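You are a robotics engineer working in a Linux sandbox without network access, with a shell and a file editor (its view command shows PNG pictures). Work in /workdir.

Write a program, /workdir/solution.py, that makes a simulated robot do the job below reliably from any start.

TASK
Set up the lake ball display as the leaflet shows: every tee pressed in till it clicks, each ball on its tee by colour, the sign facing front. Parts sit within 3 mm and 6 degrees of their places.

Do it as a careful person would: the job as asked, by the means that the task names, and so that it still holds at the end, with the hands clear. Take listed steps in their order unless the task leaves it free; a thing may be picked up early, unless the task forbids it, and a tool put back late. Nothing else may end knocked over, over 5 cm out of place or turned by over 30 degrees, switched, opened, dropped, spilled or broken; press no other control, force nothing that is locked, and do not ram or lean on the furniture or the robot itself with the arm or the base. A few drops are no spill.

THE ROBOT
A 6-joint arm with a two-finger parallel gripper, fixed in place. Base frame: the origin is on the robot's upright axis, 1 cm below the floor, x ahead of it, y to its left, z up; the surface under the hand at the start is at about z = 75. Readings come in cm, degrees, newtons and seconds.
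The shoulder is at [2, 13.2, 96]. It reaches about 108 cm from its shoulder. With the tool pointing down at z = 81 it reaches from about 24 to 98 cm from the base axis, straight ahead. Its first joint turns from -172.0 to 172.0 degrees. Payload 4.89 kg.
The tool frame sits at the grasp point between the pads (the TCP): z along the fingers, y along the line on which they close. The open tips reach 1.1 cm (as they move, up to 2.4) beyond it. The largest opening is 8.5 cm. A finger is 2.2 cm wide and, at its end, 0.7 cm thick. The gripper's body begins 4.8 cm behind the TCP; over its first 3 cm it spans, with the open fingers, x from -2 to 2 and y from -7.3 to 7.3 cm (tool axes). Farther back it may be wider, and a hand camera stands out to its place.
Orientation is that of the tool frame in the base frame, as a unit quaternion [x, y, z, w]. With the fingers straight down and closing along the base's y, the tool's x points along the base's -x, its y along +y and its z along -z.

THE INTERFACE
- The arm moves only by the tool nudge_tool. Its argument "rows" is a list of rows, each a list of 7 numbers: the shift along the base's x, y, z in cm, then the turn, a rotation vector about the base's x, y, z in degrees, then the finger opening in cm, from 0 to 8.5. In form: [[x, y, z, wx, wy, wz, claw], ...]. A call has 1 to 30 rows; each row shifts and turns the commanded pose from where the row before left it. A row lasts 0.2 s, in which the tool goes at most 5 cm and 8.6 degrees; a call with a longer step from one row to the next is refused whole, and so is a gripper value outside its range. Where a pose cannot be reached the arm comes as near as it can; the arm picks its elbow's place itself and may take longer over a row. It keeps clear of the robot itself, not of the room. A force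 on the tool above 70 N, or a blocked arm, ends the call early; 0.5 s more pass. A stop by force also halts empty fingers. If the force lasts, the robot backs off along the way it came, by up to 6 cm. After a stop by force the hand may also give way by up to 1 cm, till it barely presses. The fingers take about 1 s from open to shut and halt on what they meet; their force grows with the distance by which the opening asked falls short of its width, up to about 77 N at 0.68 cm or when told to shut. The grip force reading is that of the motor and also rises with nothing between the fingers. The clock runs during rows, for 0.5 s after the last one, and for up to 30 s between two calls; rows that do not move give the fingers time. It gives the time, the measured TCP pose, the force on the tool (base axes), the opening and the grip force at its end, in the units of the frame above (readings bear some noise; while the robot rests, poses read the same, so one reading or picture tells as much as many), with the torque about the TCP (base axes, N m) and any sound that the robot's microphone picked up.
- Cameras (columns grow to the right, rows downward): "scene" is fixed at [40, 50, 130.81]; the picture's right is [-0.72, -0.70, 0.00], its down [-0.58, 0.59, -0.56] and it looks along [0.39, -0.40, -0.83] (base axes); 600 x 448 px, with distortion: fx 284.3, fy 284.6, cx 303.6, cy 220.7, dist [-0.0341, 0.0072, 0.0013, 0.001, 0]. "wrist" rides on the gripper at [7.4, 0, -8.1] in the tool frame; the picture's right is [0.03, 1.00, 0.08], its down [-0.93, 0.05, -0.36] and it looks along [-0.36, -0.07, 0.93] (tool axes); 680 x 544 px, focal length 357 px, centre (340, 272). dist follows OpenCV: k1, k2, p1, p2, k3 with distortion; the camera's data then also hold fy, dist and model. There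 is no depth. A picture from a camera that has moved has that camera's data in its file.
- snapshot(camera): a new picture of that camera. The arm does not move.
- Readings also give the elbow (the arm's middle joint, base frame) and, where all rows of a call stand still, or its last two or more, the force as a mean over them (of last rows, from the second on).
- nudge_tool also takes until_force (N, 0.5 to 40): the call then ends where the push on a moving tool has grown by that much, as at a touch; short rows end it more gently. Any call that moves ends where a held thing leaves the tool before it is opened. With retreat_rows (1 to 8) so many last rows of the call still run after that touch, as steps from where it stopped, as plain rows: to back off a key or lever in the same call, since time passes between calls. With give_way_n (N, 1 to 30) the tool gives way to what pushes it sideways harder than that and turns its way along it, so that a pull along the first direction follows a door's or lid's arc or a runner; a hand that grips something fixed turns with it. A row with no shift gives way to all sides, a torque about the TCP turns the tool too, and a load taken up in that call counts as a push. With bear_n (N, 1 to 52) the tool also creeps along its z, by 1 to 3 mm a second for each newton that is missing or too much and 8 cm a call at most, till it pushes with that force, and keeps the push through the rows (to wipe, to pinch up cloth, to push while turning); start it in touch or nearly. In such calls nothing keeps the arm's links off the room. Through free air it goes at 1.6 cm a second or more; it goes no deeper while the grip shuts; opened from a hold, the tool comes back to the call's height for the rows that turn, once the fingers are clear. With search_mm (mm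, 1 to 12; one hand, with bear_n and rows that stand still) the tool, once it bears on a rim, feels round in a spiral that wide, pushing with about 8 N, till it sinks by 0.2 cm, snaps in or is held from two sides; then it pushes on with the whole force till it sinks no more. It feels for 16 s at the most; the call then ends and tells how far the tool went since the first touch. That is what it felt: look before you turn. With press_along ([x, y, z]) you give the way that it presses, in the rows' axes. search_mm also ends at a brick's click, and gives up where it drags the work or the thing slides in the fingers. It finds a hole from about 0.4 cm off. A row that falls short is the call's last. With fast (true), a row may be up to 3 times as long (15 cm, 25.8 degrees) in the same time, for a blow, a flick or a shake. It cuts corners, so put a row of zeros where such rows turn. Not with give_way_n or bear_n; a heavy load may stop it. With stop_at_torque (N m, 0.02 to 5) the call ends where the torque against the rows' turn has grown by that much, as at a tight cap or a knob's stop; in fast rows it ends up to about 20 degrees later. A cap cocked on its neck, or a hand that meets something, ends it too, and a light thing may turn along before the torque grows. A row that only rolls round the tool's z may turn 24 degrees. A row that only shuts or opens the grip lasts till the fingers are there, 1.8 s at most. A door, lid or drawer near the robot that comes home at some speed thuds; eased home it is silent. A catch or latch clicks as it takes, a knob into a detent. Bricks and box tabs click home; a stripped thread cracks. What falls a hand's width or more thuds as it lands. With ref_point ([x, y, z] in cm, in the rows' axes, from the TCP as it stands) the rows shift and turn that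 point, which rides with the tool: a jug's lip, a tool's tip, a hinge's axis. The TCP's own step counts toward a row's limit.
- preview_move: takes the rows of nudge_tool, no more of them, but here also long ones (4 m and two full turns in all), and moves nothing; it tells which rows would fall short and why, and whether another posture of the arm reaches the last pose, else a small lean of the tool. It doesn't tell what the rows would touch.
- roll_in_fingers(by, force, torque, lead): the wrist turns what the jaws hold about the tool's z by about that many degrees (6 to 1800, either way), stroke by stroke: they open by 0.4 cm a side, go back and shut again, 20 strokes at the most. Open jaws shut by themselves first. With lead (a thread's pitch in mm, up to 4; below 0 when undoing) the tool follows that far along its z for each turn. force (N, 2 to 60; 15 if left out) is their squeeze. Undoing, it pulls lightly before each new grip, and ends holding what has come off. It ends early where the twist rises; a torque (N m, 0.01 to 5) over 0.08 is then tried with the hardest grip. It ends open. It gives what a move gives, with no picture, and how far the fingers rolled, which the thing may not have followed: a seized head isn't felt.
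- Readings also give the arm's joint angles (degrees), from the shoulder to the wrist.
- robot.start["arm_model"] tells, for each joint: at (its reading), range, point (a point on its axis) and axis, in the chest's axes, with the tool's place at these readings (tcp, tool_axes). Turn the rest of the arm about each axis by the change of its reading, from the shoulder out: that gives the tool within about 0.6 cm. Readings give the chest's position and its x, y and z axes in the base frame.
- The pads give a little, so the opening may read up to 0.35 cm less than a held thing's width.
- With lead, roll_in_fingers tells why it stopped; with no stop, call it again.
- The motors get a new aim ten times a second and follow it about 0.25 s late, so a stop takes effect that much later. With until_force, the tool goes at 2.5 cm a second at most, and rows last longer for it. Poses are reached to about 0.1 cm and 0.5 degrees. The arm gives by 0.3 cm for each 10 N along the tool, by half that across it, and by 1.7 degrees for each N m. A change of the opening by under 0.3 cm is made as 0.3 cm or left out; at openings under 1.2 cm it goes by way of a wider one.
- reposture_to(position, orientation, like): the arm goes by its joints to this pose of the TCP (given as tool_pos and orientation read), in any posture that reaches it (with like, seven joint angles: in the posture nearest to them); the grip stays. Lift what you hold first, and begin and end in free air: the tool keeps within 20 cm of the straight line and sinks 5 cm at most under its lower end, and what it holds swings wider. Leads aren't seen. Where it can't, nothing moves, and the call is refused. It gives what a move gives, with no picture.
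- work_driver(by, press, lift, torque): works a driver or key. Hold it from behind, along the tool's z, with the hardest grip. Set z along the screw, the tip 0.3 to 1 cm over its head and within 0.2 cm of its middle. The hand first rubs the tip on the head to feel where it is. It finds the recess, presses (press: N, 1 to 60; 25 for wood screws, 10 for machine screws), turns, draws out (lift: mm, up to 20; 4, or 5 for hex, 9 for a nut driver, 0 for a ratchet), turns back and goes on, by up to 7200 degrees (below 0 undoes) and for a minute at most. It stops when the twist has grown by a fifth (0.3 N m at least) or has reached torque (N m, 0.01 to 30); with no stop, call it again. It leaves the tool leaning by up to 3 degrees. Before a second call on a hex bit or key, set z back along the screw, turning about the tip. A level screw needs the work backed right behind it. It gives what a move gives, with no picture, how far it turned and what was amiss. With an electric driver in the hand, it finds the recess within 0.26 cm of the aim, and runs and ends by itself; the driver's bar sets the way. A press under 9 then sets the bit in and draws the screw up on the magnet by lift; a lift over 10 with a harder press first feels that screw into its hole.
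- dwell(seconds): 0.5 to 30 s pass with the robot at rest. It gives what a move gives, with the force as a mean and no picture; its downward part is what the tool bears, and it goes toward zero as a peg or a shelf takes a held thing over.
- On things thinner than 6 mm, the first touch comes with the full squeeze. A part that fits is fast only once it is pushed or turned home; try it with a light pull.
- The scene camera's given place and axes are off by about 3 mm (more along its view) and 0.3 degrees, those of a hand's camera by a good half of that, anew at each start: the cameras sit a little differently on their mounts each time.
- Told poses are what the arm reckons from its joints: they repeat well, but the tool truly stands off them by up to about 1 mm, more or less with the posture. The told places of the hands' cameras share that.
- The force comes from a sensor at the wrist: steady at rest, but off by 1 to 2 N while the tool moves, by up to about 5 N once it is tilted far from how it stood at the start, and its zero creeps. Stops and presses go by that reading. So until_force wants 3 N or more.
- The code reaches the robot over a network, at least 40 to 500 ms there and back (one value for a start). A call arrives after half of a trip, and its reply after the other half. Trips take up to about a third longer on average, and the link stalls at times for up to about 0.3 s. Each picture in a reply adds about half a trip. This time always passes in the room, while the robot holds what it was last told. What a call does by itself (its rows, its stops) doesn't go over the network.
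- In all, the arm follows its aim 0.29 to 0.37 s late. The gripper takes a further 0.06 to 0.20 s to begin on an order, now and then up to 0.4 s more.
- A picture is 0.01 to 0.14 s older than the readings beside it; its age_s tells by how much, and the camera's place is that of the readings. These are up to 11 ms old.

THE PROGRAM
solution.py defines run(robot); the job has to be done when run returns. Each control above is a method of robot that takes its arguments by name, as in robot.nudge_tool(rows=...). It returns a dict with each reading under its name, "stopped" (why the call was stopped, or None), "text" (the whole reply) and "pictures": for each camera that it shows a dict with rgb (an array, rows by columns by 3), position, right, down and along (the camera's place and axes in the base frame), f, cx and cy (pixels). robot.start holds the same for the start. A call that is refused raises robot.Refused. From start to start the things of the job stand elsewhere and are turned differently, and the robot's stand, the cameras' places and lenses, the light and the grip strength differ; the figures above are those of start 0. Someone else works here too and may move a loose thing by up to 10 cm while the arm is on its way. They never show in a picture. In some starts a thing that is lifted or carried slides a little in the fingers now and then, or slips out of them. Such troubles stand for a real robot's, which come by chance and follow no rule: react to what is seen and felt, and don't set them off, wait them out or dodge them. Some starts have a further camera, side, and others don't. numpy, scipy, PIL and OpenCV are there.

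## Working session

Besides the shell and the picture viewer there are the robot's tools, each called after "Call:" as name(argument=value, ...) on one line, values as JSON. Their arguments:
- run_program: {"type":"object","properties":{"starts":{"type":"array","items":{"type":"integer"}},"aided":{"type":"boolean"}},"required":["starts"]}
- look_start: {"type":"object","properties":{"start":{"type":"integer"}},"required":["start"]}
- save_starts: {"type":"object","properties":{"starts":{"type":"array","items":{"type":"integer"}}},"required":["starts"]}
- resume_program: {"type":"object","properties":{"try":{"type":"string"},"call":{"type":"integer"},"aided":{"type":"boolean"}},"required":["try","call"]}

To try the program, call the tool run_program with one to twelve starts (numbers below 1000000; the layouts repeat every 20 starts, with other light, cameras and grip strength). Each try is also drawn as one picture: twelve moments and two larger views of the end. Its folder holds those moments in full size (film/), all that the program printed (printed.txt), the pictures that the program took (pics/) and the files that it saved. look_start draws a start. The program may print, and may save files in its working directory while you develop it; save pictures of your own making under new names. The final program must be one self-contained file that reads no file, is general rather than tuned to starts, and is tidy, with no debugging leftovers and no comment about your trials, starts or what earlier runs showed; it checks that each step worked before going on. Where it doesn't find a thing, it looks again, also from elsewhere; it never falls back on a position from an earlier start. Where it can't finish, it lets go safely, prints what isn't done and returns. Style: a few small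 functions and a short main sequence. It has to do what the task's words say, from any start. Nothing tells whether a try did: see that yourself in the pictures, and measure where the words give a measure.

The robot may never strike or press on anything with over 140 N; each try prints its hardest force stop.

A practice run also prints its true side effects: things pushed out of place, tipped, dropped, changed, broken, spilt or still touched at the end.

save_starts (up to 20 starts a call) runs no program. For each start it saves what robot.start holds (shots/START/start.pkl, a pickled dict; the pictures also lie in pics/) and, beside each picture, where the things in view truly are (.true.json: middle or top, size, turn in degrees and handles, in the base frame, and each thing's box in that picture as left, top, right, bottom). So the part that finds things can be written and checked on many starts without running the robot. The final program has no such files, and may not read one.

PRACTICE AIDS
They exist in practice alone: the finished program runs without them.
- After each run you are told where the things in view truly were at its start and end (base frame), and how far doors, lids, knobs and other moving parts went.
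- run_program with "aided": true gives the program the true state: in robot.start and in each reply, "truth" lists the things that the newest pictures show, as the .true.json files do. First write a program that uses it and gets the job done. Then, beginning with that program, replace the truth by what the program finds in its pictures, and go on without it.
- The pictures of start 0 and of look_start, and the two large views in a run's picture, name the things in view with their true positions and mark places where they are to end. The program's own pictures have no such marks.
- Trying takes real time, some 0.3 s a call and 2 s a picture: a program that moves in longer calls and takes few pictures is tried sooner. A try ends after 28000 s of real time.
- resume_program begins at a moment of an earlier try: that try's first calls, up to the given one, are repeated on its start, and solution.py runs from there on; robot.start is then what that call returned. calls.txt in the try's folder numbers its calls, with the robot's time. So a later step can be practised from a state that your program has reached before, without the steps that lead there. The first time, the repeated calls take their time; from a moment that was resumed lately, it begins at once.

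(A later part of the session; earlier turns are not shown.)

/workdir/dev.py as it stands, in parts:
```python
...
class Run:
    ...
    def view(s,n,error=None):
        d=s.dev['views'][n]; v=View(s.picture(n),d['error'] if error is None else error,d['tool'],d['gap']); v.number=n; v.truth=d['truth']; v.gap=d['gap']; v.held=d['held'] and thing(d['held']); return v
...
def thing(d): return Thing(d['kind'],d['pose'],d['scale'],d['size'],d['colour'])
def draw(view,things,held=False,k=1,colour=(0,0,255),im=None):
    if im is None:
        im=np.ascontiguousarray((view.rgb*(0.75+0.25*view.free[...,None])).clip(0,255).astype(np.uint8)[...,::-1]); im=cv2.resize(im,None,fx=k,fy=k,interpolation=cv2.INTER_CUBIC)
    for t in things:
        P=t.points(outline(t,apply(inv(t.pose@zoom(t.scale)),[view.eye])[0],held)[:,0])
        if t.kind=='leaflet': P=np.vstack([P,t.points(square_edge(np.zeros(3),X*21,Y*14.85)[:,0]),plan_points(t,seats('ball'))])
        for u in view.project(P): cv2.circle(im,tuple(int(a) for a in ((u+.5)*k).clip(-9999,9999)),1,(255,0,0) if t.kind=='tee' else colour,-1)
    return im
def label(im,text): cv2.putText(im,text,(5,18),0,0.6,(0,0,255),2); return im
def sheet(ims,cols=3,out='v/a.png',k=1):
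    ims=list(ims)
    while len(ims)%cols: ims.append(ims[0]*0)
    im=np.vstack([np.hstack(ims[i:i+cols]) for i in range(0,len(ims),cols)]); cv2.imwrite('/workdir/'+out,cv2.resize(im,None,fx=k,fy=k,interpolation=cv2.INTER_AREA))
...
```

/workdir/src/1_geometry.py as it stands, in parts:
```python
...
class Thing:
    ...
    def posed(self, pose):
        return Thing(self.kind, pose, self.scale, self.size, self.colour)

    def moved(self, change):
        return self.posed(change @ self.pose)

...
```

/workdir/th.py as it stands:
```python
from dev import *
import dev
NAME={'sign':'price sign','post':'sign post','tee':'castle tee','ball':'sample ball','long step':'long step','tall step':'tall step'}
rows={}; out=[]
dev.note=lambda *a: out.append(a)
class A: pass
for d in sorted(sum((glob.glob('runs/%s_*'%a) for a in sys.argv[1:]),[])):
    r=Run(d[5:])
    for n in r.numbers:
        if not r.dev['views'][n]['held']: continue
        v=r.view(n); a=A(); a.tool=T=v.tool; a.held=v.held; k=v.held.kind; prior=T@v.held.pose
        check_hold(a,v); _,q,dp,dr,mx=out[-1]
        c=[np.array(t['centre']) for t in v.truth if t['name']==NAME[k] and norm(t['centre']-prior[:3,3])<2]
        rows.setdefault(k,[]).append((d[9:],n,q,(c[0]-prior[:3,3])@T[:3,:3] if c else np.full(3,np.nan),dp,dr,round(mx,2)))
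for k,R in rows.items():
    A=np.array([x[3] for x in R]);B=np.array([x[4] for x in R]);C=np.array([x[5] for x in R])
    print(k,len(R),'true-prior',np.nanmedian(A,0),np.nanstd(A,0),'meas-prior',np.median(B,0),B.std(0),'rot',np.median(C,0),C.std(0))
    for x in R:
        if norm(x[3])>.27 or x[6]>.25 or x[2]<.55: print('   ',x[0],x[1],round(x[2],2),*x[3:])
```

Call:
run_program(starts=[18,301,302,303,304,305,306,307,308,309,310,311], aided=true)

```text
start 18: the program ran to its end; ended at 664 s after 322 calls; force stops 0; side effects: none; picture: runs/019_start18/film.png
truly, at the start (base frame, cm): display base middle [57.5, 16.2, 75.8], turned -11.0 degrees; long step middle [69.0, -19.1, 75.0], turned 103.0 degrees; tall step middle [37.5, -12.4, 76.1], turned -119.0 degrees; sample ball middle [76.8, 44.9, 76.7], turned -103.0 degrees; sample ball middle [81.8, 37.0, 76.7], turned -78.0 degrees; sample ball middle [73.8, 32.0, 76.7], turned -53.0 degrees; sample ball middle [75.3, 38.5, 76.7], turned -28.0 degrees; sample ball middle [80.3, 30.5, 76.7], turned -3.0 degrees; sample ball middle [83.3, 43.4, 76.7], turned 22.0 degrees; sign post middle [45.4, -27.1, 74.8], turned -99.0 degrees; sign post middle [59.8, -36.8, 74.8], turned -94.0 degrees; price sign middle [51.5, -13.6, 75.5], turned -110.0 degrees; castle tee middle [64.6, 44.3, 76.3], turned -141.0 degrees; castle tee middle [62.0, 41.4, 76.3], turned 12.0 degrees; castle tee middle [59.3, 38.5, 76.3], turned 32.0 degrees; castle tee middle [67.7, 41.5, 76.3], turned 157.0 degrees
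truly, at the end (base frame, cm): display base middle [57.6, 16.2, 75.8], turned -12.0 degrees; long step middle [57.2, 14.6, 77.3], turned 169.0 degrees; tall step middle [58.3, 19.9, 78.3], turned -12.0 degrees; sample ball middle [56.2, 9.3, 80.6], turned -129.0 degrees; sample ball middle [63.6, 7.8, 80.6], turned -74.0 degrees; sample ball middle [48.8, 10.8, 80.6], turned -116.0 degrees; sample ball middle [53.5, 15.4, 82.7], turned -85.0 degrees; sample ball middle [60.9, 13.9, 82.7], turned -15.0 degrees; sample ball middle [58.3, 19.9, 84.7], turned -20.0 degrees; sign post middle [51.3, 25.8, 82.0], turned -11.0 degrees; sign post middle [67.1, 22.6, 82.0], turned -12.0 degrees; price sign middle [59.2, 24.2, 89.6], turned -11.0 degrees; castle tee middle [53.5, 15.4, 78.8], turned -151.0 degrees; castle tee middle [63.6, 7.8, 76.7], turned 5.0 degrees; castle tee middle [58.3, 19.9, 80.8], turned 145.0 degrees; castle tee middle [60.9, 13.9, 78.8], turned -41.0 degrees
The display is set up.

start 301: the program ran to its end; ended at 683 s after 340 calls; force stops 0; side effects: none; picture: runs/019_start301/film.png
truly, at the start (base frame, cm): display base middle [47.5, 12.1, 75.8], turned -4.0 degrees; long step middle [59.6, -14.7, 75.0], turned -139.0 degrees; tall step middle [28.8, -11.6, 76.0], turned -127.0 degrees; sample ball middle [55.0, 47.2, 76.7], turned -101.0 degrees; sample ball middle [60.2, 39.5, 76.7], turned -76.0 degrees; sample ball middle [52.6, 34.2, 76.7], turned -51.0 degrees; sample ball middle [53.8, 40.7, 76.7], turned -26.0 degrees; sample ball middle [59.0, 33.0, 76.7], turned -1.0 degrees; sample ball middle [61.5, 45.9, 76.7], turned 24.0 degrees; sign post middle [51.6, -27.4, 74.7], turned -76.0 degrees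; sign post middle [48.5, -34.2, 74.7], turned -83.0 degrees; price sign middle [41.2, -13.1, 75.3], turned -73.0 degrees; castle tee middle [39.2, 44.3, 76.3], turned -135.0 degrees; castle tee middle [36.3, 41.4, 76.3], turned 140.0 degrees; castle tee middle [33.4, 38.5, 76.3], turned -135.0 degrees; castle tee middle [42.2, 41.2, 76.3], turned 115.0 degrees
truly, at the end (base frame, cm): display base middle [47.5, 12.1, 75.8], turned -4.0 degrees; long step middle [47.4, 10.3, 77.3], turned 176.0 degrees; tall step middle [47.8, 16.0, 78.4], turned 176.0 degrees; sample ball middle [54.8, 4.2, 80.7], turned -136.0 degrees; sample ball middle [47.0, 4.8, 80.7], turned -110.0 degrees; sample ball middle [39.2, 5.4, 80.7], turned -129.0 degrees; sample ball middle [51.3, 10.1, 82.9], turned -29.0 degrees; sample ball middle [43.5, 10.6, 82.9], turned -50.0 degrees; sample ball middle [47.8, 16.0, 85.0], turned -9.0 degrees; sign post middle [39.8, 21.1, 82.1], turned -4.0 degrees; sign post middle [56.4, 19.9, 82.1], turned -4.0 degrees; price sign middle [48.1, 20.5, 90.0], turned -4.0 degrees; castle tee middle [47.0, 4.8, 76.7], turned 17.0 degrees; castle tee middle [47.8, 16.0, 81.0], turned -171.0 degrees; castle tee middle [51.3, 10.1, 78.8], turned 79.0 degrees; castle tee middle [43.5, 10.6, 78.8], turned -94.0 degrees
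truly, parts that move: cash box lid turns from 0 (shut) to 105 (open) degrees: -0 at the start, -0 to -0 on the way, -0 at the end
The display is set up.

start 302: the program ran to its end; ended at 759 s after 326 calls; force stops 0; side effects: none; picture: runs/019_start302/film.png
truly, at the start (base frame, cm): display base middle [51.9, 20.5, 76.9], turned -89.0 degrees; long step middle [32.3, 13.7, 76.1], turned -84.0 degrees; tall step middle [52.9, 0.3, 77.2], turned 177.0 degrees; sample ball middle [43.6, 56.3, 77.9], turned -80.0 degrees; sample ball middle [51.3, 51.0, 77.9], turned -55.0 degrees; sample ball middle [46.0, 43.3, 77.9], turned -30.0 degrees; sample ball middle [44.8, 49.8, 77.9], turned -5.0 degrees; sample ball middle [52.5, 44.5, 77.9], turned 20.0 degrees; sample ball middle [50.1, 57.5, 77.9], turned 45.0 degrees; sign post middle [62.7, -12.0, 75.8], turned -72.0 degrees; sign post middle [56.7, -6.8, 75.8], turned -63.0 degrees; price sign middle [39.8, -9.7, 76.5], turned 66.0 degrees; castle tee middle [31.3, 51.7, 77.4], turned -121.0 degrees; castle tee middle [31.2, 47.5, 77.4], turned -86.0 degrees; castle tee middle [31.2, 43.3, 77.4], turned -62.0 degrees; castle tee middle [35.7, 51.6, 77.4], turned -54.0 degrees
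truly, at the end (base frame, cm): display base middle [51.9, 20.5, 76.9], turned -89.0 degrees; long step middle [50.1, 20.4, 78.5], turned -89.0 degrees; tall step middle [55.9, 20.5, 79.6], turned -89.0 degrees; sample ball middle [44.6, 12.3, 82.0], turned -93.0 degrees; sample ball middle [44.4, 20.3, 82.0], turned -69.0 degrees; sample ball middle [44.3, 28.3, 82.0], turned -119.0 degrees; sample ball middle [50.0, 24.4, 84.2], turned -19.0 degrees; sample ball middle [50.2, 16.4, 84.2], turned -84.0 degrees; sample ball middle [55.9, 20.5, 86.4], turned 61.0 degrees; sign post middle [60.7, 12.2, 83.4], turned 91.0 degrees; sign post middle [60.3, 29.1, 83.4], turned 92.0 degrees; price sign middle [60.5, 20.6, 91.5], turned -89.0 degrees; castle tee middle [50.0, 24.4, 80.0], turned -159.0 degrees; castle tee middle [44.3, 28.3, 77.8], turned -103.0 degrees; castle tee middle [44.4, 20.3, 77.8], turned -36.0 degrees; castle tee middle [55.9, 20.5, 82.2], turned 40.0 degrees
The display is set up.

start 303: the program ran to its end; ended at 681 s after 346 calls; force stops 0; side effects: none; picture: runs/019_start303/film.png
truly, at the start (base frame, cm): display base middle [64.5, 18.9, 76.7], turned -11.0 degrees; long step middle [82.7, -0.5, 75.9], turned 55.0 degrees; tall step middle [68.7, -5.9, 76.9], turned -65.0 degrees; sample ball middle [58.3, 52.1, 77.6], turned -50.0 degrees; sample ball middle [67.0, 50.4, 77.6], turned -30.0 degrees; sample ball middle [65.6, 41.6, 77.6], turned -11.0 degrees; sample ball middle [62.0, 46.9, 77.6], turned 20.0 degrees; sample ball middle [70.7, 45.1, 77.6], turned 46.0 degrees; sample ball middle [63.4, 55.6, 77.6], turned 69.0 degrees; sign post middle [78.7, -16.3, 75.6], turned -70.0 degrees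; sign post middle [81.9, -24.6, 75.6], turned -84.0 degrees; price sign middle [54.8, -10.2, 76.2], turned 49.0 degrees; castle tee middle [40.9, 44.9, 77.2], turned 116.0 degrees; castle tee middle [43.1, 41.5, 77.2], turned -39.0 degrees; castle tee middle [45.3, 38.1, 77.2], turned 32.0 degrees; castle tee middle [44.4, 47.2, 77.2], turned 110.0 degrees
truly, at the end (base frame, cm): display base middle [64.6, 18.9, 76.7], turned -11.0 degrees; long step middle [64.2, 17.2, 78.2], turned 169.0 degrees; tall step middle [65.3, 22.7, 79.2], turned -11.0 degrees; sample ball middle [63.2, 11.8, 81.6], turned -76.0 degrees; sample ball middle [70.7, 10.3, 81.6], turned -40.0 degrees; sample ball middle [55.6, 13.3, 81.6], turned -89.0 degrees; sample ball middle [68.0, 16.4, 83.7], turned 53.0 degrees; sample ball middle [60.4, 17.9, 83.7], turned 19.0 degrees; sample ball middle [65.3, 22.7, 85.8], turned -18.0 degrees; sign post middle [74.3, 25.5, 83.0], turned 169.0 degrees; sign post middle [58.1, 28.6, 83.0], turned -11.0 degrees; price sign middle [66.3, 27.0, 90.8], turned -11.0 degrees; castle tee middle [65.3, 22.7, 81.8], turned -66.0 degrees; castle tee middle [60.4, 17.9, 79.7], turned 21.0 degrees; castle tee middle [55.6, 13.3, 77.6], turned 100.0 degrees; castle tee middle [68.0, 16.4, 79.7], turned 120.0 degrees
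The display is set up.

start 304: the program ran to its end; ended at 686 s after 332 calls; force stops 0; side effects: none; picture: runs/019_start304/film.png
truly, at the start (base frame, cm): display base middle [54.5, 24.7, 76.1], turned 21.0 degrees; long step middle [83.8, -1.2, 75.3], turned -178.0 degrees; tall step middle [75.5, 20.1, 76.4], turned 96.0 degrees; sample ball middle [64.5, 60.2, 76.9], turned -73.0 degrees; sample ball middle [72.4, 55.5, 76.9], turned -50.0 degrees; sample ball middle [67.9, 47.5, 76.9], turned -26.0 degrees; sample ball middle [66.2, 53.8, 76.9], turned 0.0 degrees; sample ball middle [74.1, 49.2, 76.9], turned 23.0 degrees; sample ball middle [70.8, 61.9, 76.9], turned 52.0 degrees; sign post middle [71.3, -13.5, 75.1], turned -80.0 degrees; sign post middle [75.3, -19.4, 75.1], turned -89.0 degrees; price sign middle [49.8, -10.5, 75.7], turned 76.0 degrees; castle tee middle [40.1, 50.9, 76.6], turned 48.0 degrees; castle tee middle [38.6, 45.8, 76.6], turned 44.0 degrees; castle tee middle [41.2, 43.2, 76.6], turned -82.0 degrees; castle tee middle [44.1, 51.5, 76.6], turned -44.0 degrees
truly, at the end (base frame, cm): display base middle [54.6, 24.7, 76.1], turned 21.0 degrees; long step middle [55.2, 23.2, 77.6], turned -158.0 degrees; tall step middle [53.2, 28.2, 78.6], turned 21.0 degrees; sample ball middle [50.2, 15.6, 80.8], turned -141.0 degrees; sample ball middle [64.0, 21.0, 80.8], turned -59.0 degrees; sample ball middle [57.1, 18.3, 80.8], turned -34.0 degrees; sample ball middle [51.8, 21.9, 82.8], turned -45.0 degrees; sample ball middle [58.6, 24.6, 82.8], turned 26.0 degrees; sample ball middle [53.2, 28.2, 84.8], turned 71.0 degrees; sign post middle [44.3, 29.3, 82.1], turned 22.0 degrees; sign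 post middle [59.0, 35.0, 82.1], turned 21.0 degrees; price sign middle [51.6, 32.1, 89.6], turned 21.0 degrees; castle tee middle [51.8, 21.9, 79.0], turned 10.0 degrees; castle tee middle [53.2, 28.2, 81.0], turned 20.0 degrees; castle tee middle [50.2, 15.6, 77.0], turned -135.0 degrees; castle tee middle [58.6, 24.6, 79.0], turned -52.0 degrees
The display is set up.

start 305: the program ran to its end; ended at 788 s after 383 calls; force stops 0; side effects: none; picture: runs/019_start305/film.png
truly, at the start (base frame, cm): display base middle [53.1, 18.5, 76.3], turned -73.0 degrees; long step middle [56.2, -11.1, 75.5], turned -160.0 degrees; tall step middle [33.9, 17.2, 76.6], turned 138.0 degrees; sample ball middle [47.1, 55.5, 77.2], turned -92.0 degrees; sample ball middle [53.4, 48.6, 77.2], turned -67.0 degrees; sample ball middle [46.6, 42.3, 77.2], turned -42.0 degrees; sample ball middle [46.8, 48.9, 77.2], turned -17.0 degrees; sample ball middle [53.2, 42.0, 77.2], turned 8.0 degrees; sample ball middle [53.7, 55.2, 77.2], turned 33.0 degrees; sign post middle [58.3, -22.7, 75.2], turned -79.0 degrees; sign post middle [42.8, -27.6, 75.2], turned -84.0 degrees; price sign middle [36.4, -4.7, 75.9], turned 81.0 degrees; castle tee middle [32.7, 50.7, 76.8], turned 151.0 degrees; castle tee middle [30.6, 47.4, 76.8], turned 162.0 degrees; castle tee middle [28.4, 44.1, 76.8], turned -123.0 degrees; castle tee middle [36.2, 48.5, 76.8], turned 20.0 degrees
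truly, at the end (base frame, cm): display base middle [53.2, 18.4, 76.3], turned -73.0 degrees; long step middle [51.6, 17.9, 77.8], turned -73.0 degrees; tall step middle [56.8, 19.5, 78.8], turned 107.0 degrees; sample ball middle [47.1, 55.5, 77.2], turned -92.0 degrees; sample ball middle [53.4, 48.6, 77.2], turned -67.0 degrees; sample ball middle [46.6, 42.3, 77.2], turned -42.0 degrees; sample ball middle [46.8, 48.9, 77.2], turned -17.0 degrees; sample ball middle [53.2, 42.0, 77.2], turned 8.0 degrees; sample ball middle [53.7, 55.2, 77.2], turned 33.0 degrees; sign post middle [63.3, 13.1, 82.5], turned 107.0 degrees; sign post middle [58.7, 28.5, 82.5], turned 107.0 degrees; price sign middle [43.7, -7.8, 75.4], turned 75.0 degrees; castle tee middle [50.5, 21.5, 79.3], turned 157.0 degrees; castle tee middle [56.8, 19.5, 81.3], turned 90.0 degrees; castle tee middle [52.7, 14.3, 79.3], turned -107.0 degrees; castle tee middle [48.6, 9.2, 77.2], turned -84.0 degrees
Not done: sign 1 is not in place; ball 1 is not in place; ball 2 is not in place; ball 3 is not in place; ball 4 is not in place; ball 5 is not in place; ball 6 is not in place; stopped because there is no room to grip it

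start 306: the program ran to its end; ended at 723 s after 338 calls; force stops 0; side effects: none; picture: runs/019_start306/film.png
truly, at the start (base frame, cm): display base middle [54.1, 22.8, 76.3], turned -81.0 degrees; long step middle [63.0, -1.6, 75.4], turned -83.0 degrees; tall step middle [70.6, 8.0, 76.5], turned -99.0 degrees; sample ball middle [60.8, 56.3, 77.2], turned -88.0 degrees; sample ball middle [67.6, 49.9, 77.2], turned -63.0 degrees; sample ball middle [61.2, 43.1, 77.2], turned -38.0 degrees; sample ball middle [61.0, 49.7, 77.2], turned -13.0 degrees; sample ball middle [67.8, 43.3, 77.2], turned 12.0 degrees; sample ball middle [67.4, 56.5, 77.2], turned 37.0 degrees; sign post middle [63.3, -17.0, 75.1], turned -91.0 degrees; sign post middle [74.8, -25.0, 75.1], turned -56.0 degrees; price sign middle [48.5, -4.8, 75.8], turned 56.0 degrees; castle tee middle [46.7, 54.0, 76.8], turned 115.0 degrees; castle tee middle [45.8, 49.9, 76.8], turned 47.0 degrees; castle tee middle [44.8, 45.8, 76.8], turned -103.0 degrees; castle tee middle [51.0, 53.0, 76.8], turned 84.0 degrees
truly, at the end (base frame, cm): display base middle [54.2, 22.8, 76.3], turned -81.0 degrees; long step middle [52.4, 22.5, 77.8], turned -81.0 degrees; tall step middle [58.1, 23.5, 78.9], turned -81.0 degrees; sample ball middle [48.0, 13.7, 81.3], turned -94.0 degrees; sample ball middle [46.8, 21.6, 81.3], turned -68.0 degrees; sample ball middle [45.5, 29.5, 81.3], turned -90.0 degrees; sample ball middle [51.8, 26.5, 83.5], turned -64.0 degrees; sample ball middle [53.0, 18.6, 83.5], turned 81.0 degrees; sample ball middle [58.1, 23.5, 85.7], turned -74.0 degrees; sign post middle [61.3, 32.6, 82.8], turned 99.0 degrees; sign post middle [64.0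, 15.8, 82.8], turned 99.0 degrees; price sign middle [62.7, 24.2, 90.8], turned -81.0 degrees; castle tee middle [58.1, 23.5, 81.6], turned 11.0 degrees; castle tee middle [46.8, 21.6, 77.2], turned -123.0 degrees; castle tee middle [51.8, 26.5, 79.4], turned 46.0 degrees; castle tee middle [53.0, 18.6, 79.4], turned -131.0 degrees
The display is set up.

start 307: the program ran to its end; ended at 763 s after 342 calls; force stops 0; side effects: none; picture: runs/019_start307/film.png
truly, at the start (base frame, cm): display base middle [52.1, 19.0, 76.6], turned 99.0 degrees; long step middle [57.2, -6.1, 75.8], turned -13.0 degrees; tall step middle [31.3, 15.3, 76.9], turned 131.0 degrees; sample ball middle [42.8, 50.0, 77.5], turned -50.0 degrees; sample ball middle [51.8, 49.0, 77.5], turned -25.0 degrees; sample ball middle [51.2, 39.9, 77.5], turned 0.0 degrees; sample ball middle [47.0, 45.0, 77.5], turned 25.0 degrees; sample ball middle [56.0, 43.9, 77.5], turned 50.0 degrees; sample ball middle [47.5, 54.0, 77.5], turned 75.0 degrees; sign post middle [63.9, -16.1, 75.6], turned -53.0 degrees; sign post middle [48.3, -21.6, 75.6], turned -38.0 degrees; price sign middle [35.4, -3.8, 76.4], turned 99.0 degrees; castle tee middle [24.1, 49.5, 77.1], turned -54.0 degrees; castle tee middle [26.5, 46.4, 77.1], turned -53.0 degrees; castle tee middle [28.8, 43.3, 77.1], turned -112.0 degrees; castle tee middle [27.4, 51.9, 77.1], turned -53.0 degrees
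truly, at the end (base frame, cm): display base middle [52.2, 19.0, 76.6], turned 99.0 degrees; long step middle [53.8, 19.2, 78.1], turned 99.0 degrees; tall step middle [48.5, 18.4, 79.1], turned 99.0 degrees; sample ball middle [59.0, 20.1, 81.3], turned -88.0 degrees; sample ball middle [57.8, 27.4, 81.3], turned -46.0 degrees; sample ball middle [60.2, 12.8, 81.3], turned 101.0 degrees; sample ball middle [54.4, 15.6, 83.3], turned 64.0 degrees; sample ball middle [53.2, 22.9, 83.3], turned -76.0 degrees; sample ball middle [48.5, 18.4, 85.4], turned 100.0 degrees; sign post middle [43.0, 25.5, 82.6], turned -81.0 degrees; sign post middle [45.6, 10.0, 82.6], turned -80.0 degrees; price sign middle [44.3, 17.7, 90.1], turned 99.0 degrees; castle tee middle [59.0, 20.1, 77.5], turned -74.0 degrees; castle tee middle [53.2, 22.9, 79.5], turned 167.0 degrees; castle tee middle [57.8, 27.4, 77.5], turned -14.0 degrees; castle tee middle [48.5, 18.4, 81.5], turned -96.0 degrees
The display is set up.

start 308: the program ran to its end; ended at 616 s after 326 calls; force stops 0; side effects: none; picture: runs/019_start308/film.png
truly, at the start (base frame, cm): display base middle [45.3, 12.3, 76.2], turned -170.0 degrees; long step middle [69.3, -14.2, 75.4], turned -170.0 degrees; tall step middle [53.3, -7.7, 76.4], turned 29.0 degrees; sample ball middle [55.0, 52.5, 77.1], turned -101.0 degrees; sample ball middle [60.2, 44.8, 77.1], turned -76.0 degrees; sample ball middle [52.4, 39.6, 77.1], turned -52.0 degrees; sample ball middle [53.7, 46.1, 77.1], turned -26.0 degrees; sample ball middle [58.9, 38.3, 77.1], turned -1.0 degrees; sample ball middle [61.5, 51.2, 77.1], turned 24.0 degrees; sign post middle [51.1, -14.8, 75.1], turned -71.0 degrees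; sign post middle [53.1, -24.6, 75.1], turned -106.0 degrees; price sign middle [36.1, -14.8, 75.8], turned 98.0 degrees; castle tee middle [35.2, 38.5, 76.7], turned -84.0 degrees; castle tee middle [35.6, 34.6, 76.7], turned 74.0 degrees; castle tee middle [36.0, 30.7, 76.7], turned -84.0 degrees; castle tee middle [39.3, 39.0, 76.7], turned 84.0 degrees
truly, at the end (base frame, cm): display base middle [45.2, 12.3, 76.2], turned -170.0 degrees; long step middle [44.9, 13.9, 77.7], turned -170.0 degrees; tall step middle [45.9, 8.6, 78.7], turned 10.0 degrees; sample ball middle [44.0, 19.2, 80.9], turned -119.0 degrees; sample ball middle [36.6, 17.9, 80.9], turned -81.0 degrees; sample ball middle [51.4, 20.5, 80.9], turned -132.0 degrees; sample ball middle [48.6, 14.6, 83.0], turned -63.0 degrees; sample ball middle [41.3, 13.3, 83.0], turned 9.0 degrees; sample ball middle [45.9, 8.6, 85.1], turned 9.0 degrees; sign post middle [54.4, 5.7, 82.3], turned 10.0 degrees; sign post middle [38.8, 2.9, 82.3], turned -170.0 degrees; price sign middle [46.7, 4.3, 89.8], turned -170.0 degrees; castle tee middle [41.3, 13.3, 79.1], turned -105.0 degrees; castle tee middle [36.6, 17.9, 77.1], turned -105.0 degrees; castle tee middle [48.6, 14.6, 79.1], turned 47.0 degrees; castle tee middle [44.0, 19.2, 77.1], turned 164.0 degrees
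The display is set up.

start 309: the program ran to its end; ended at 750 s after 318 calls; force stops 0; side effects: none; picture: runs/019_start309/film.png
truly, at the start (base frame, cm): display base middle [72.6, 19.1, 75.7], turned -17.0 degrees; long step middle [69.1, -9.3, 74.9], turned -102.0 degrees; tall step middle [82.1, -13.0, 76.0], turned 24.0 degrees; sample ball middle [77.7, 50.6, 76.7], turned -98.0 degrees; sample ball middle [83.0, 43.2, 76.7], turned -73.0 degrees; sample ball middle [75.9, 37.7, 76.7], turned -50.0 degrees; sample ball middle [76.8, 44.1, 76.7], turned -23.0 degrees; sample ball middle [82.0, 36.7, 76.7], turned 2.0 degrees; sample ball middle [83.9, 49.7, 76.7], turned 26.0 degrees; sign post middle [57.5, -18.0, 74.6], turned -112.0 degrees; sign post middle [58.2, -25.9, 74.6], turned -104.0 degrees; price sign middle [51.3, 0.1, 75.3], turned 66.0 degrees; castle tee middle [64.2, 51.1, 76.2], turned 124.0 degrees; castle tee middle [62.6, 44.7, 76.2], turned -72.0 degrees; castle tee middle [60.6, 41.1, 76.2], turned -167.0 degrees; castle tee middle [68.3, 46.3, 76.2], turned -118.0 degrees
truly, at the end (base frame, cm): display base middle [72.6, 19.1, 75.7], turned -17.0 degrees; long step middle [72.0, 17.5, 77.2], turned -17.0 degrees; tall step middle [73.7, 22.9, 78.3], turned -17.0 degrees; sample ball middle [70.4, 12.1, 80.6], turned -116.0 degrees; sample ball middle [77.8, 9.8, 80.6], turned -76.0 degrees; sample ball middle [62.9, 14.4, 80.6], turned -126.0 degrees; sample ball middle [68.3, 18.6, 82.8], turned -85.0 degrees; sample ball middle [75.7, 16.3, 82.8], turned -13.0 degrees; sample ball middle [73.7, 22.9, 84.9], turned 69.0 degrees; sign post middle [83.0, 24.7, 82.1], turned 163.0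 degrees; sign post middle [67.2, 29.6, 82.1], turned 163.0 degrees; price sign middle [75.0, 27.1, 89.9], turned -17.0 degrees; castle tee middle [77.8, 9.8, 76.6], turned -104.0 degrees; castle tee middle [75.7, 16.3, 78.7], turned 176.0 degrees; castle tee middle [70.4, 12.1, 76.6], turned -148.0 degrees; castle tee middle [68.3, 18.6, 78.7], turned -77.0 degrees
The display is set up.

start 310: the program ran to its end; ended at 682 s after 331 calls; force stops 0; side effects: none; picture: runs/019_start310/film.png
truly, at the start (base frame, cm): display base middle [52.6, 14.9, 76.9], turned -109.0 degrees; long step middle [53.7, -11.3, 76.0], turned -84.0 degrees; tall step middle [28.7, 13.0, 77.1], turned 106.0 degrees; sample ball middle [45.5, 49.7, 77.7], turned -90.0 degrees; sample ball middle [52.1, 43.3, 77.7], turned -65.0 degrees; sample ball middle [45.6, 36.8, 77.7], turned -39.0 degrees; sample ball middle [45.6, 43.3, 77.7], turned -15.0 degrees; sample ball middle [52.1, 36.9, 77.7], turned 11.0 degrees; sample ball middle [52.0, 49.8, 77.7], turned 35.0 degrees; sign post middle [62.0, -22.6, 75.8], turned -88.0 degrees; sign post middle [62.5, -28.1, 75.8], turned -84.0 degrees; price sign middle [35.7, -13.2, 76.4], turned -82.0 degrees; castle tee middle [28.0, 45.5, 77.3], turned 18.0 degrees; castle tee middle [26.5, 41.8, 77.3], turned -165.0 degrees; castle tee middle [25.1, 38.0, 77.3], turned 148.0 degrees; castle tee middle [34.3, 40.1, 75.6], turned 126.0 degrees
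truly, at the end (base frame, cm): display base middle [52.6, 14.9, 76.9], turned -109.0 degrees; long step middle [50.9, 15.5, 78.3], turned -108.0 degrees; tall step middle [56.2, 13.7, 79.4], turned 71.0 degrees; sample ball middle [45.8, 17.2, 81.6], turned -109.0 degrees; sample ball middle [43.4, 10.0, 81.6], turned -76.0 degrees; sample ball middle [48.3, 24.4, 81.6], turned -120.0 degrees; sample ball middle [49.7, 11.8, 83.7], turned -48.0 degrees; sample ball middle [52.1, 19.1, 83.7], turned -64.0 degrees; sample ball middle [56.2, 13.7, 85.8], turned -29.0 degrees; sign post middle [57.7, 4.7, 83.0], turned 71.0 degrees; sign post middle [62.9, 20.0, 83.0], turned 71.0 degrees; price sign middle [60.3, 12.4, 90.7], turned -109.0 degrees; castle tee middle [45.8, 17.2, 77.7], turned -84.0 degrees; castle tee middle [49.7, 11.8, 79.8], turned 117.0 degrees; castle tee middle [48.3, 24.4, 77.7], turned 136.0 degrees; castle tee middle [56.2, 13.7, 81.9], turned 163.0 degrees
The display is set up.

start 311: the program ran to its end; ended at 748 s after 403 calls; force stops 0; side effects: none; picture: runs/019_start311/film.png
truly, at the start (base frame, cm): display base middle [63.6, 8.7, 76.3], turned -144.0 degrees; long step middle [72.9, -18.9, 75.5], turned -88.0 degrees; tall step middle [62.9, -22.7, 76.6], turned 101.0 degrees; sample ball middle [68.0, 42.5, 77.3], turned -75.0 degrees; sample ball middle [76.1, 37.9, 77.3], turned -50.0 degrees; sample ball middle [71.4, 29.8, 77.3], turned -25.0 degrees; sample ball middle [69.7, 36.1, 77.3], turned 0.0 degrees; sample ball middle [77.8, 31.5, 77.3], turned 25.0 degrees; sample ball middle [74.3, 44.2, 77.3], turned 50.0 degrees; sign post middle [73.3, -35.8, 75.2], turned -110.0 degrees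; sign post middle [67.1, -42.2, 75.2], turned -116.0 degrees; price sign middle [52.2, -21.6, 75.9], turned -106.0 degrees; castle tee middle [54.4, 35.4, 76.8], turned 164.0 degrees; castle tee middle [48.6, 38.1, 75.0], turned 178.0 degrees; castle tee middle [54.4, 27.2, 76.8], turned -91.0 degrees; castle tee middle [58.7, 35.3, 76.8], turned -97.0 degrees
truly, at the end (base frame, cm): display base middle [63.5, 8.6, 76.3], turned -144.0 degrees; long step middle [62.4, 10.0, 77.9], turned -144.0 degrees; tall step middle [65.7, 5.4, 78.9], turned -145.0 degrees; sample ball middle [52.8, 10.1, 81.3], turned -91.0 degrees; sample ball middle [59.2, 14.6, 81.3], turned -59.0 degrees; sample ball middle [65.6, 19.2, 81.3], turned -99.0 degrees; sample ball middle [65.6, 12.3, 83.4], turned -39.0 degrees; sample ball middle [59.3, 7.7, 83.4], turned 28.0 degrees; sample ball middle [65.7, 5.4, 85.6], turned 27.0 degrees; sign post middle [61.6, -3.0, 82.7], turned -144.0 degrees; sign post middle [75.1, 6.6, 82.7], turned 36.0 degrees; price sign middle [68.4, 1.8, 90.6], turned -144.0 degrees; castle tee middle [65.7, 5.4, 81.5], turned 139.0 degrees; castle tee middle [65.6, 12.3, 79.4], turned 122.0 degrees; castle tee middle [59.3, 7.7, 79.4], turned -116.0 degrees; castle tee middle [59.2, 14.6, 77.2], turned -94.0 degrees
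The display is set up.
```

```bash
cd /workdir && python rep.py 019; awk -F'[][]' '$2>=215 && $2<=290' runs/019_start305/log.txt | grep -v track | cut -c1-200; python dev.py 019_start305 -2 -1
```

```text
019_start18 grip 32 lo1 ta2 te1/27 te1/26 te1/26 te1/27 te1/25 te1/26 po1 po1 si1c ba1 ba1 ba1 ba1 ba1 ba1 [322] cpu 34.76
019_start301 grip 63 lo1 ta2 te1/39 te1/41 te1/40 te1/27 te1/39 te1/48 po1 po1 si1c ba1 ba1 ba1 ba1 ba1 ba1 [340] cpu 35.03
019_start302 grip 19 lo1 ta1 te1/27 te1/27 te1/28 te1/28 te1/27 te1/24 po1 po1 si1c ba1 ba1 ba1 ba1 ba1 ba1 [326] cpu 32.62
019_start303 grip 49 lo2 ta1 te1/46 te1/37 te1/46 te1/47 te1/44 te1/45 po3 po1 si1c ba1 ba1 ba1 ba1 ba1 ba1 [346] cpu 32.32
     [216] check ('post', 0) [(0.68, ([0.13, 0.2 , 0.05])), (0.82, ([-0.09, -0.01,0.])), (0.86, ([0.15, 0.19, 0.05]))]
019_start304 grip 45 lo1 ta2 te1/38 te1/50 te1/46 te1/29 te1/27 te1/37 po1 po1 si1c ba1 ba1 ba1 ba1 ba1 ba1 [332] cpu 33.3
019_start305 grip 48 lo1 ta1 te1/38 te1/25 te1/38 te1/26 te1/40 te1/28 po2 po0 po6 si0 [383] cpu 86.65
     [216] SETBACK fit ('post', 1) the grip missed it
     [279] !! stopped in row 5: the held thing left the tool; the commanded pose is now the measured one
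     [279] SETBACK fit ('sign', 0) it slipped out of the fingers
     [300] SETBACK fit ('sign', 0) there is no room to grip it
     [321] SETBACK fit ('sign', 0) there is no room to grip it
     [341] SETBACK fit ('sign', 0) there is no room to grip it
     [362] SETBACK fit ('sign', 0) there is no room to grip it
     [383] SETBACK fit ('sign', 0) there is no room to grip it
019_start306 grip 21 lo1 ta1 te1/26 te1/24 te1/25 te1/25 te1/27 te1/27 po1 po1 si1c ba1 ba1 ba1 ba1 ba1 ba1 [338] cpu 32.97
     [12] SETBACK get_bearings the leaflet is not to be seen
019_start307 grip 40 lo1 ta1 te1/40 te1/38 te1/40 te1/37 te1/35 te1/37 po1 po1 si1c ba1 ba1 ba1 ba1 ba1 ba1 [342] cpu 34.28
     [261] in hand 0.83 [-0.35  0.02 -0.5 ] [-0.  0. -0.] 0.5 ba
019_start308 grip 32 lo2 ta1 te1/26 te1/42 te1/43 te1/38 te1/39 te1/29 po1 po1 si1c ba1 ba1 ba1 ba1 ba1 ba1 [326] cpu 30.18
019_start309 grip 69 lo1 ta1 te1/22 te1/23 te1/23 te1/23 te1/23 te1/23 po1 po1 si1c ba1 ba1 ba1 ba1 ba1 ba1 [318] cpu 30.9
     [266] in hand 0.77 [-0.21  0.06 -0.35] [ 0.  0. -0.] 0.35 ba
019_start310 grip 34 lo1 ta1 te1/26 te1/26 te1/27 te1/25 te1/26 te1/29 po1 po1 si1c ba1 ba1 ba1 ba1 ba1 ba1 [331] cpu 30.47
     [28] in hand 0.72 [0.   0.04 0.52] [-0.21 -0.22 -0.07] 0.56 lo
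     [132] check ('tee', 3) [(1.0, ([ 0.1 , -0.09,0.01])), (1.0, ([0.04, 0.08, 0.01])), (1.0, ([-0.16,0.05,0.]))]
019_start311 grip 36 lo1 ta2 te1/36 te1/48 te1/36 te2/36 te1/36 te1/39 po22 po1 si3c ba1 ba1 ba1 ba1 ba1 ba1 [403] cpu 29.51
     [198] in hand 0.66 [0.45 0.08 0.11] [-0.09  2.37 -0.32] 0.49 po
[216] SETBACK fit ('post', 1) the grip missed it
[233] stock si po WYYWWO
[237] lying 0.92 0.92 [ 0.   -0.01 -0.05] [-0.17  0.07 -0.05]
[237] examined post 1 [ 54.16 -28.    75.35] [0.0]
[237] grip post 3.67 [0.   2.17 3.67] [-0.   -0.87 -0.5 ] [ 50.51 -28.42  77.51 -12.77  62.62 116.23]
[240] relook 0.92 [0.   0.03 0.  ] -0.07
[242] gap 1.51 1.5 [0.7, 0.8, 0.4] 43.1
[246] in hand 0.81 [-0.03 -0.01  0.17] [-0.05 -0.42  0.47] 0.2
[249] touch [-0.05 -0.    1.69] [1.0, 0.7, 1.2]
[252] touch [-0.19 -0.04  1.66] [1.3, -0.2, 0.8]
[255] touch [0.15 0.03 1.68] [1.2, 0.4, 1.4]
[258] touch [-0.01 -0.11  1.67] [1.1, 0.1, 1.4]
[261] touch [-0.1   0.12  1.7 ] [1.5, 0.0, 1.7]
[264] touch [-0.22 -0.19  0.1 ] [0.9, 0.9, 1.8]
[267] check ('post', 1) [(0.74, array([ 0.08, -0.1 ,  0.08]))]
[272] lying 0.95 0.95 [-0.   -0.02  0.01] [-0.66  0.19  0.17]
[272] examined sign 1 [36.38 -4.75 76.02] [0.0]
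[272] grip sign 8.91 [-3.25 -1.28  0.  ] [ 0.26  0.97 -0.  ] [35.84 -7.95 77.3  10.02 78.78 47.76]
[275] relook 1.0 [-0.03  0.04  0.  ] 0.12
[277] gap 5.28 5.26 [-1.6, -0.4, 4.0] 67.2
[279] !! stopped in row 5: the held thing left the tool; the commanded pose is now the measured one
[279] SETBACK fit ('sign', 0) it slipped out of the fingers
```

View /workdir/v/a.png

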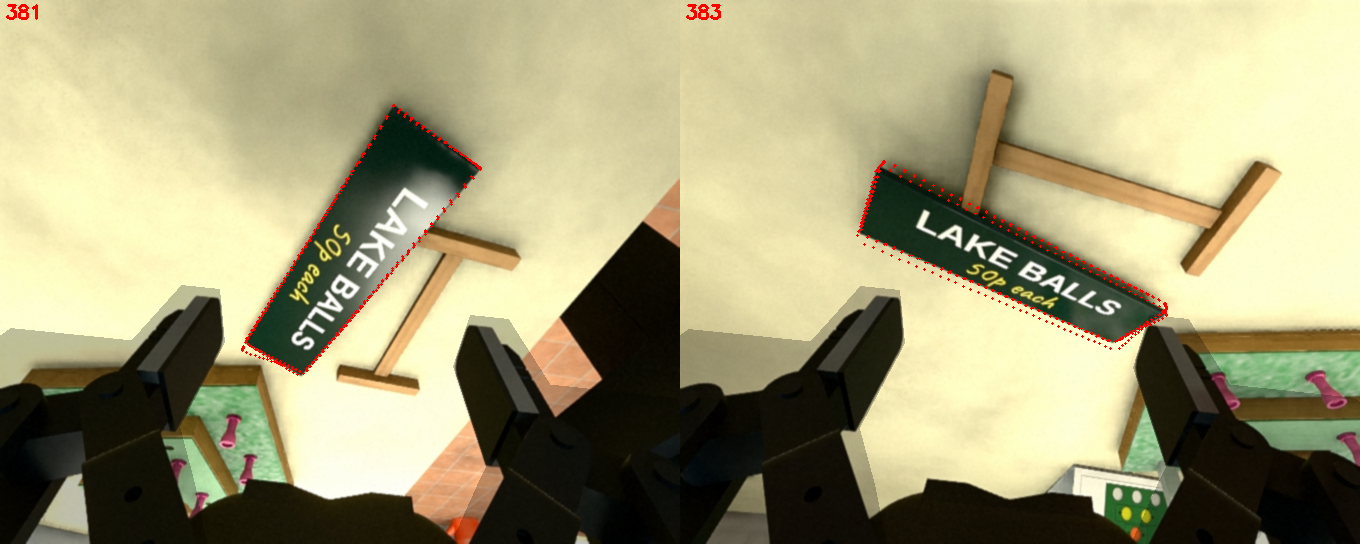

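```bash
cd /workdir && python th.py 019 | cut -c1-170; awk -F'[][]' '$2>=188 && $2<=268' runs/019_start311/log.txt | cut -c1-100 | awk 'NR<10 || NR>26'; grep -B1 "^\[216\] check" runs/019_start303/log.txt | head -3 | cut -c1-150;  grep "check ('post', 0)" runs/019_start303/log.txt | head -1; grep "check ('tee', 3)" runs/019_start310/log.txt | head -1; python - <<'E'
import os; os.chdir('/workdir')
from dev import *
ims=[]
for name,n in (('019_start311',198),('019_start303',210),('019_start310',126),('019_start306',8),('019_start306',10),('019_start306',12)):
    r=Run(name); n=max(m for m in r.numbers if m<=n); v=r.view(n); im=draw(v,[])
    F=[f for f in r.fits if n in f['views']]
    if v.held: im=draw(v,[v.held.moved(v.tool)],True,im=im,colour=(255,255,0)); F=[max([f for f in F if f['held']],key=lambda f:f['quality'])]
    for f in F: im=draw(v,[thing(f['thing']).posed(f['pose'])],f['held'],im=im)
    ims.append(label(im,name+' %d'%n))
sheet(ims,3,k=.75)
E
```

```text
long step 12 true-prior [-0.02 -0.01  0.05] [0.06 0.03 0.13] meas-prior [-0.06  0.01  0.12] [0.04 0.04 0.12] rot [ 0.06 -0.3   0.05] [0.11 0.15 0.09]
    start310 28 0.72 [ 0.09 -0.01  0.47] [0.   0.04 0.52] [-0.21 -0.22 -0.07] 0.56
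tall step 12 true-prior [-0.03  0.02  0.06] [0.06 0.05 0.06] meas-prior [-0.06 -0.    0.13] [0.03 0.04 0.04] rot [-0.03 -0.19  0.02] [0.09 0.15 0.07]
tee 72 true-prior [0.01 0.01 0.06] [0.05 0.07 0.05] meas-prior [-0.   -0.    0.06] [0.04 0.04 0.03] rot [ 0. -0. -0.] [0.02 0.02 0.01]
    start310 120 0.53 [-0.02  0.07  0.03] [-0.05  0.04  0.03] [-0.05 -0.01  0.06] 0.07
post 24 true-prior [0.07 0.01 0.08] [0.08 0.05 0.09] meas-prior [-0.01  0.    0.02] [0.11 0.04 0.05] rot [ 0.01  0.1  -0.01] [0.12 0.56 0.18]
    start305 196 0.71 [0.12 0.08 0.3 ] [ 0.08 -0.03  0.03] [-0.03  0.42  0.22] 0.09
    start311 198 0.66 [ 0.12 -0.05  0.16] [0.45 0.08 0.11] [-0.09  2.37 -0.32] 0.49
sign 11 true-prior [ 0.03  0.   -0.05] [0.05 0.05 0.06] meas-prior [-0.    0.    0.06] [0.04 0.02 0.02] rot [-0.02  0.01 -0.08] [0.13 0.28 0.12]
ball 66 true-prior [-0.   -0.01  0.  ] [0.05 0.05 0.16] meas-prior [-0.    0.01  0.01] [0.06 0.03 0.09] rot [ 0. -0. -0.] [0. 0. 0.]
    start306 272 0.8 [ 0.08 -0.1  -0.38] [-0.15 -0.01 -0.22] [ 0. -0. -0.] 0.22
    start307 261 0.83 [-0.05 -0.04 -0.91] [-0.35  0.02 -0.5 ] [-0.  0. -0.] 0.5
    start309 266 0.77 [-0.02 -0.01 -0.59] [-0.21  0.06 -0.35] [ 0.  0. -0.] 0.35
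[190] lying 0.96 0.97 [ 0.04  0.03 -0.08] [ 0.44 -0.28  0.19]
[190] examined post 1 [ 67.13 -42.17  75.29] [0.0]
[190] grip post 3.84 [0.   1.95 0.95] [-0.   -0.71 -0.71] [ 66.28 -41.74  77.24 -42.38  73.18 162.41
[193] relook 1.0 [-0.08 -0.04  0.  ] 0.38
[195] gap 1.56 1.56 [-0.8, 0.2, 2.2] 41.0
[198] in hand 0.66 [0.45 0.08 0.11] [-0.09  2.37 -0.32] 0.49
[198] track 1.0 [ 0.14  0.01 -0.01] -0.01 56
[201] touch [0.04 0.04 1.39] [-0.1, 0.3, 3.5]
[204] touch [-0.15  0.18  1.37] [0.0, 0.3, 2.6]
[258] touch [0.14 0.34 1.44] [-0.1, 0.3, 2.9]
[261] touch [0.35 0.11 1.41] [-0.2, 0.3, 2.3]
[264] touch [-0.25  0.42 -0.23] [-0.6, 0.4, 2.7]
[267] check ('post', 0) [(0.77, array([-0.04,  0.05, -0.03]))]
[216] track 1.0 [-0.04 -0.11 -0.02] -0.09 450
[216] check ('post', 0) [(0.68, array([0.13, 0.2 , 0.05])), (0.82, array([-0.09, -0.01,  0.  ])), (0.86, array([0.15, 0.19, 0.05]))]
[210] check ('post', 0) [(0.73, array([-0.13, -0.81,  0.23]))]
[126] check ('tee', 3) [(0.89, array([ 0.41, -0.19, -0.01]))]
```

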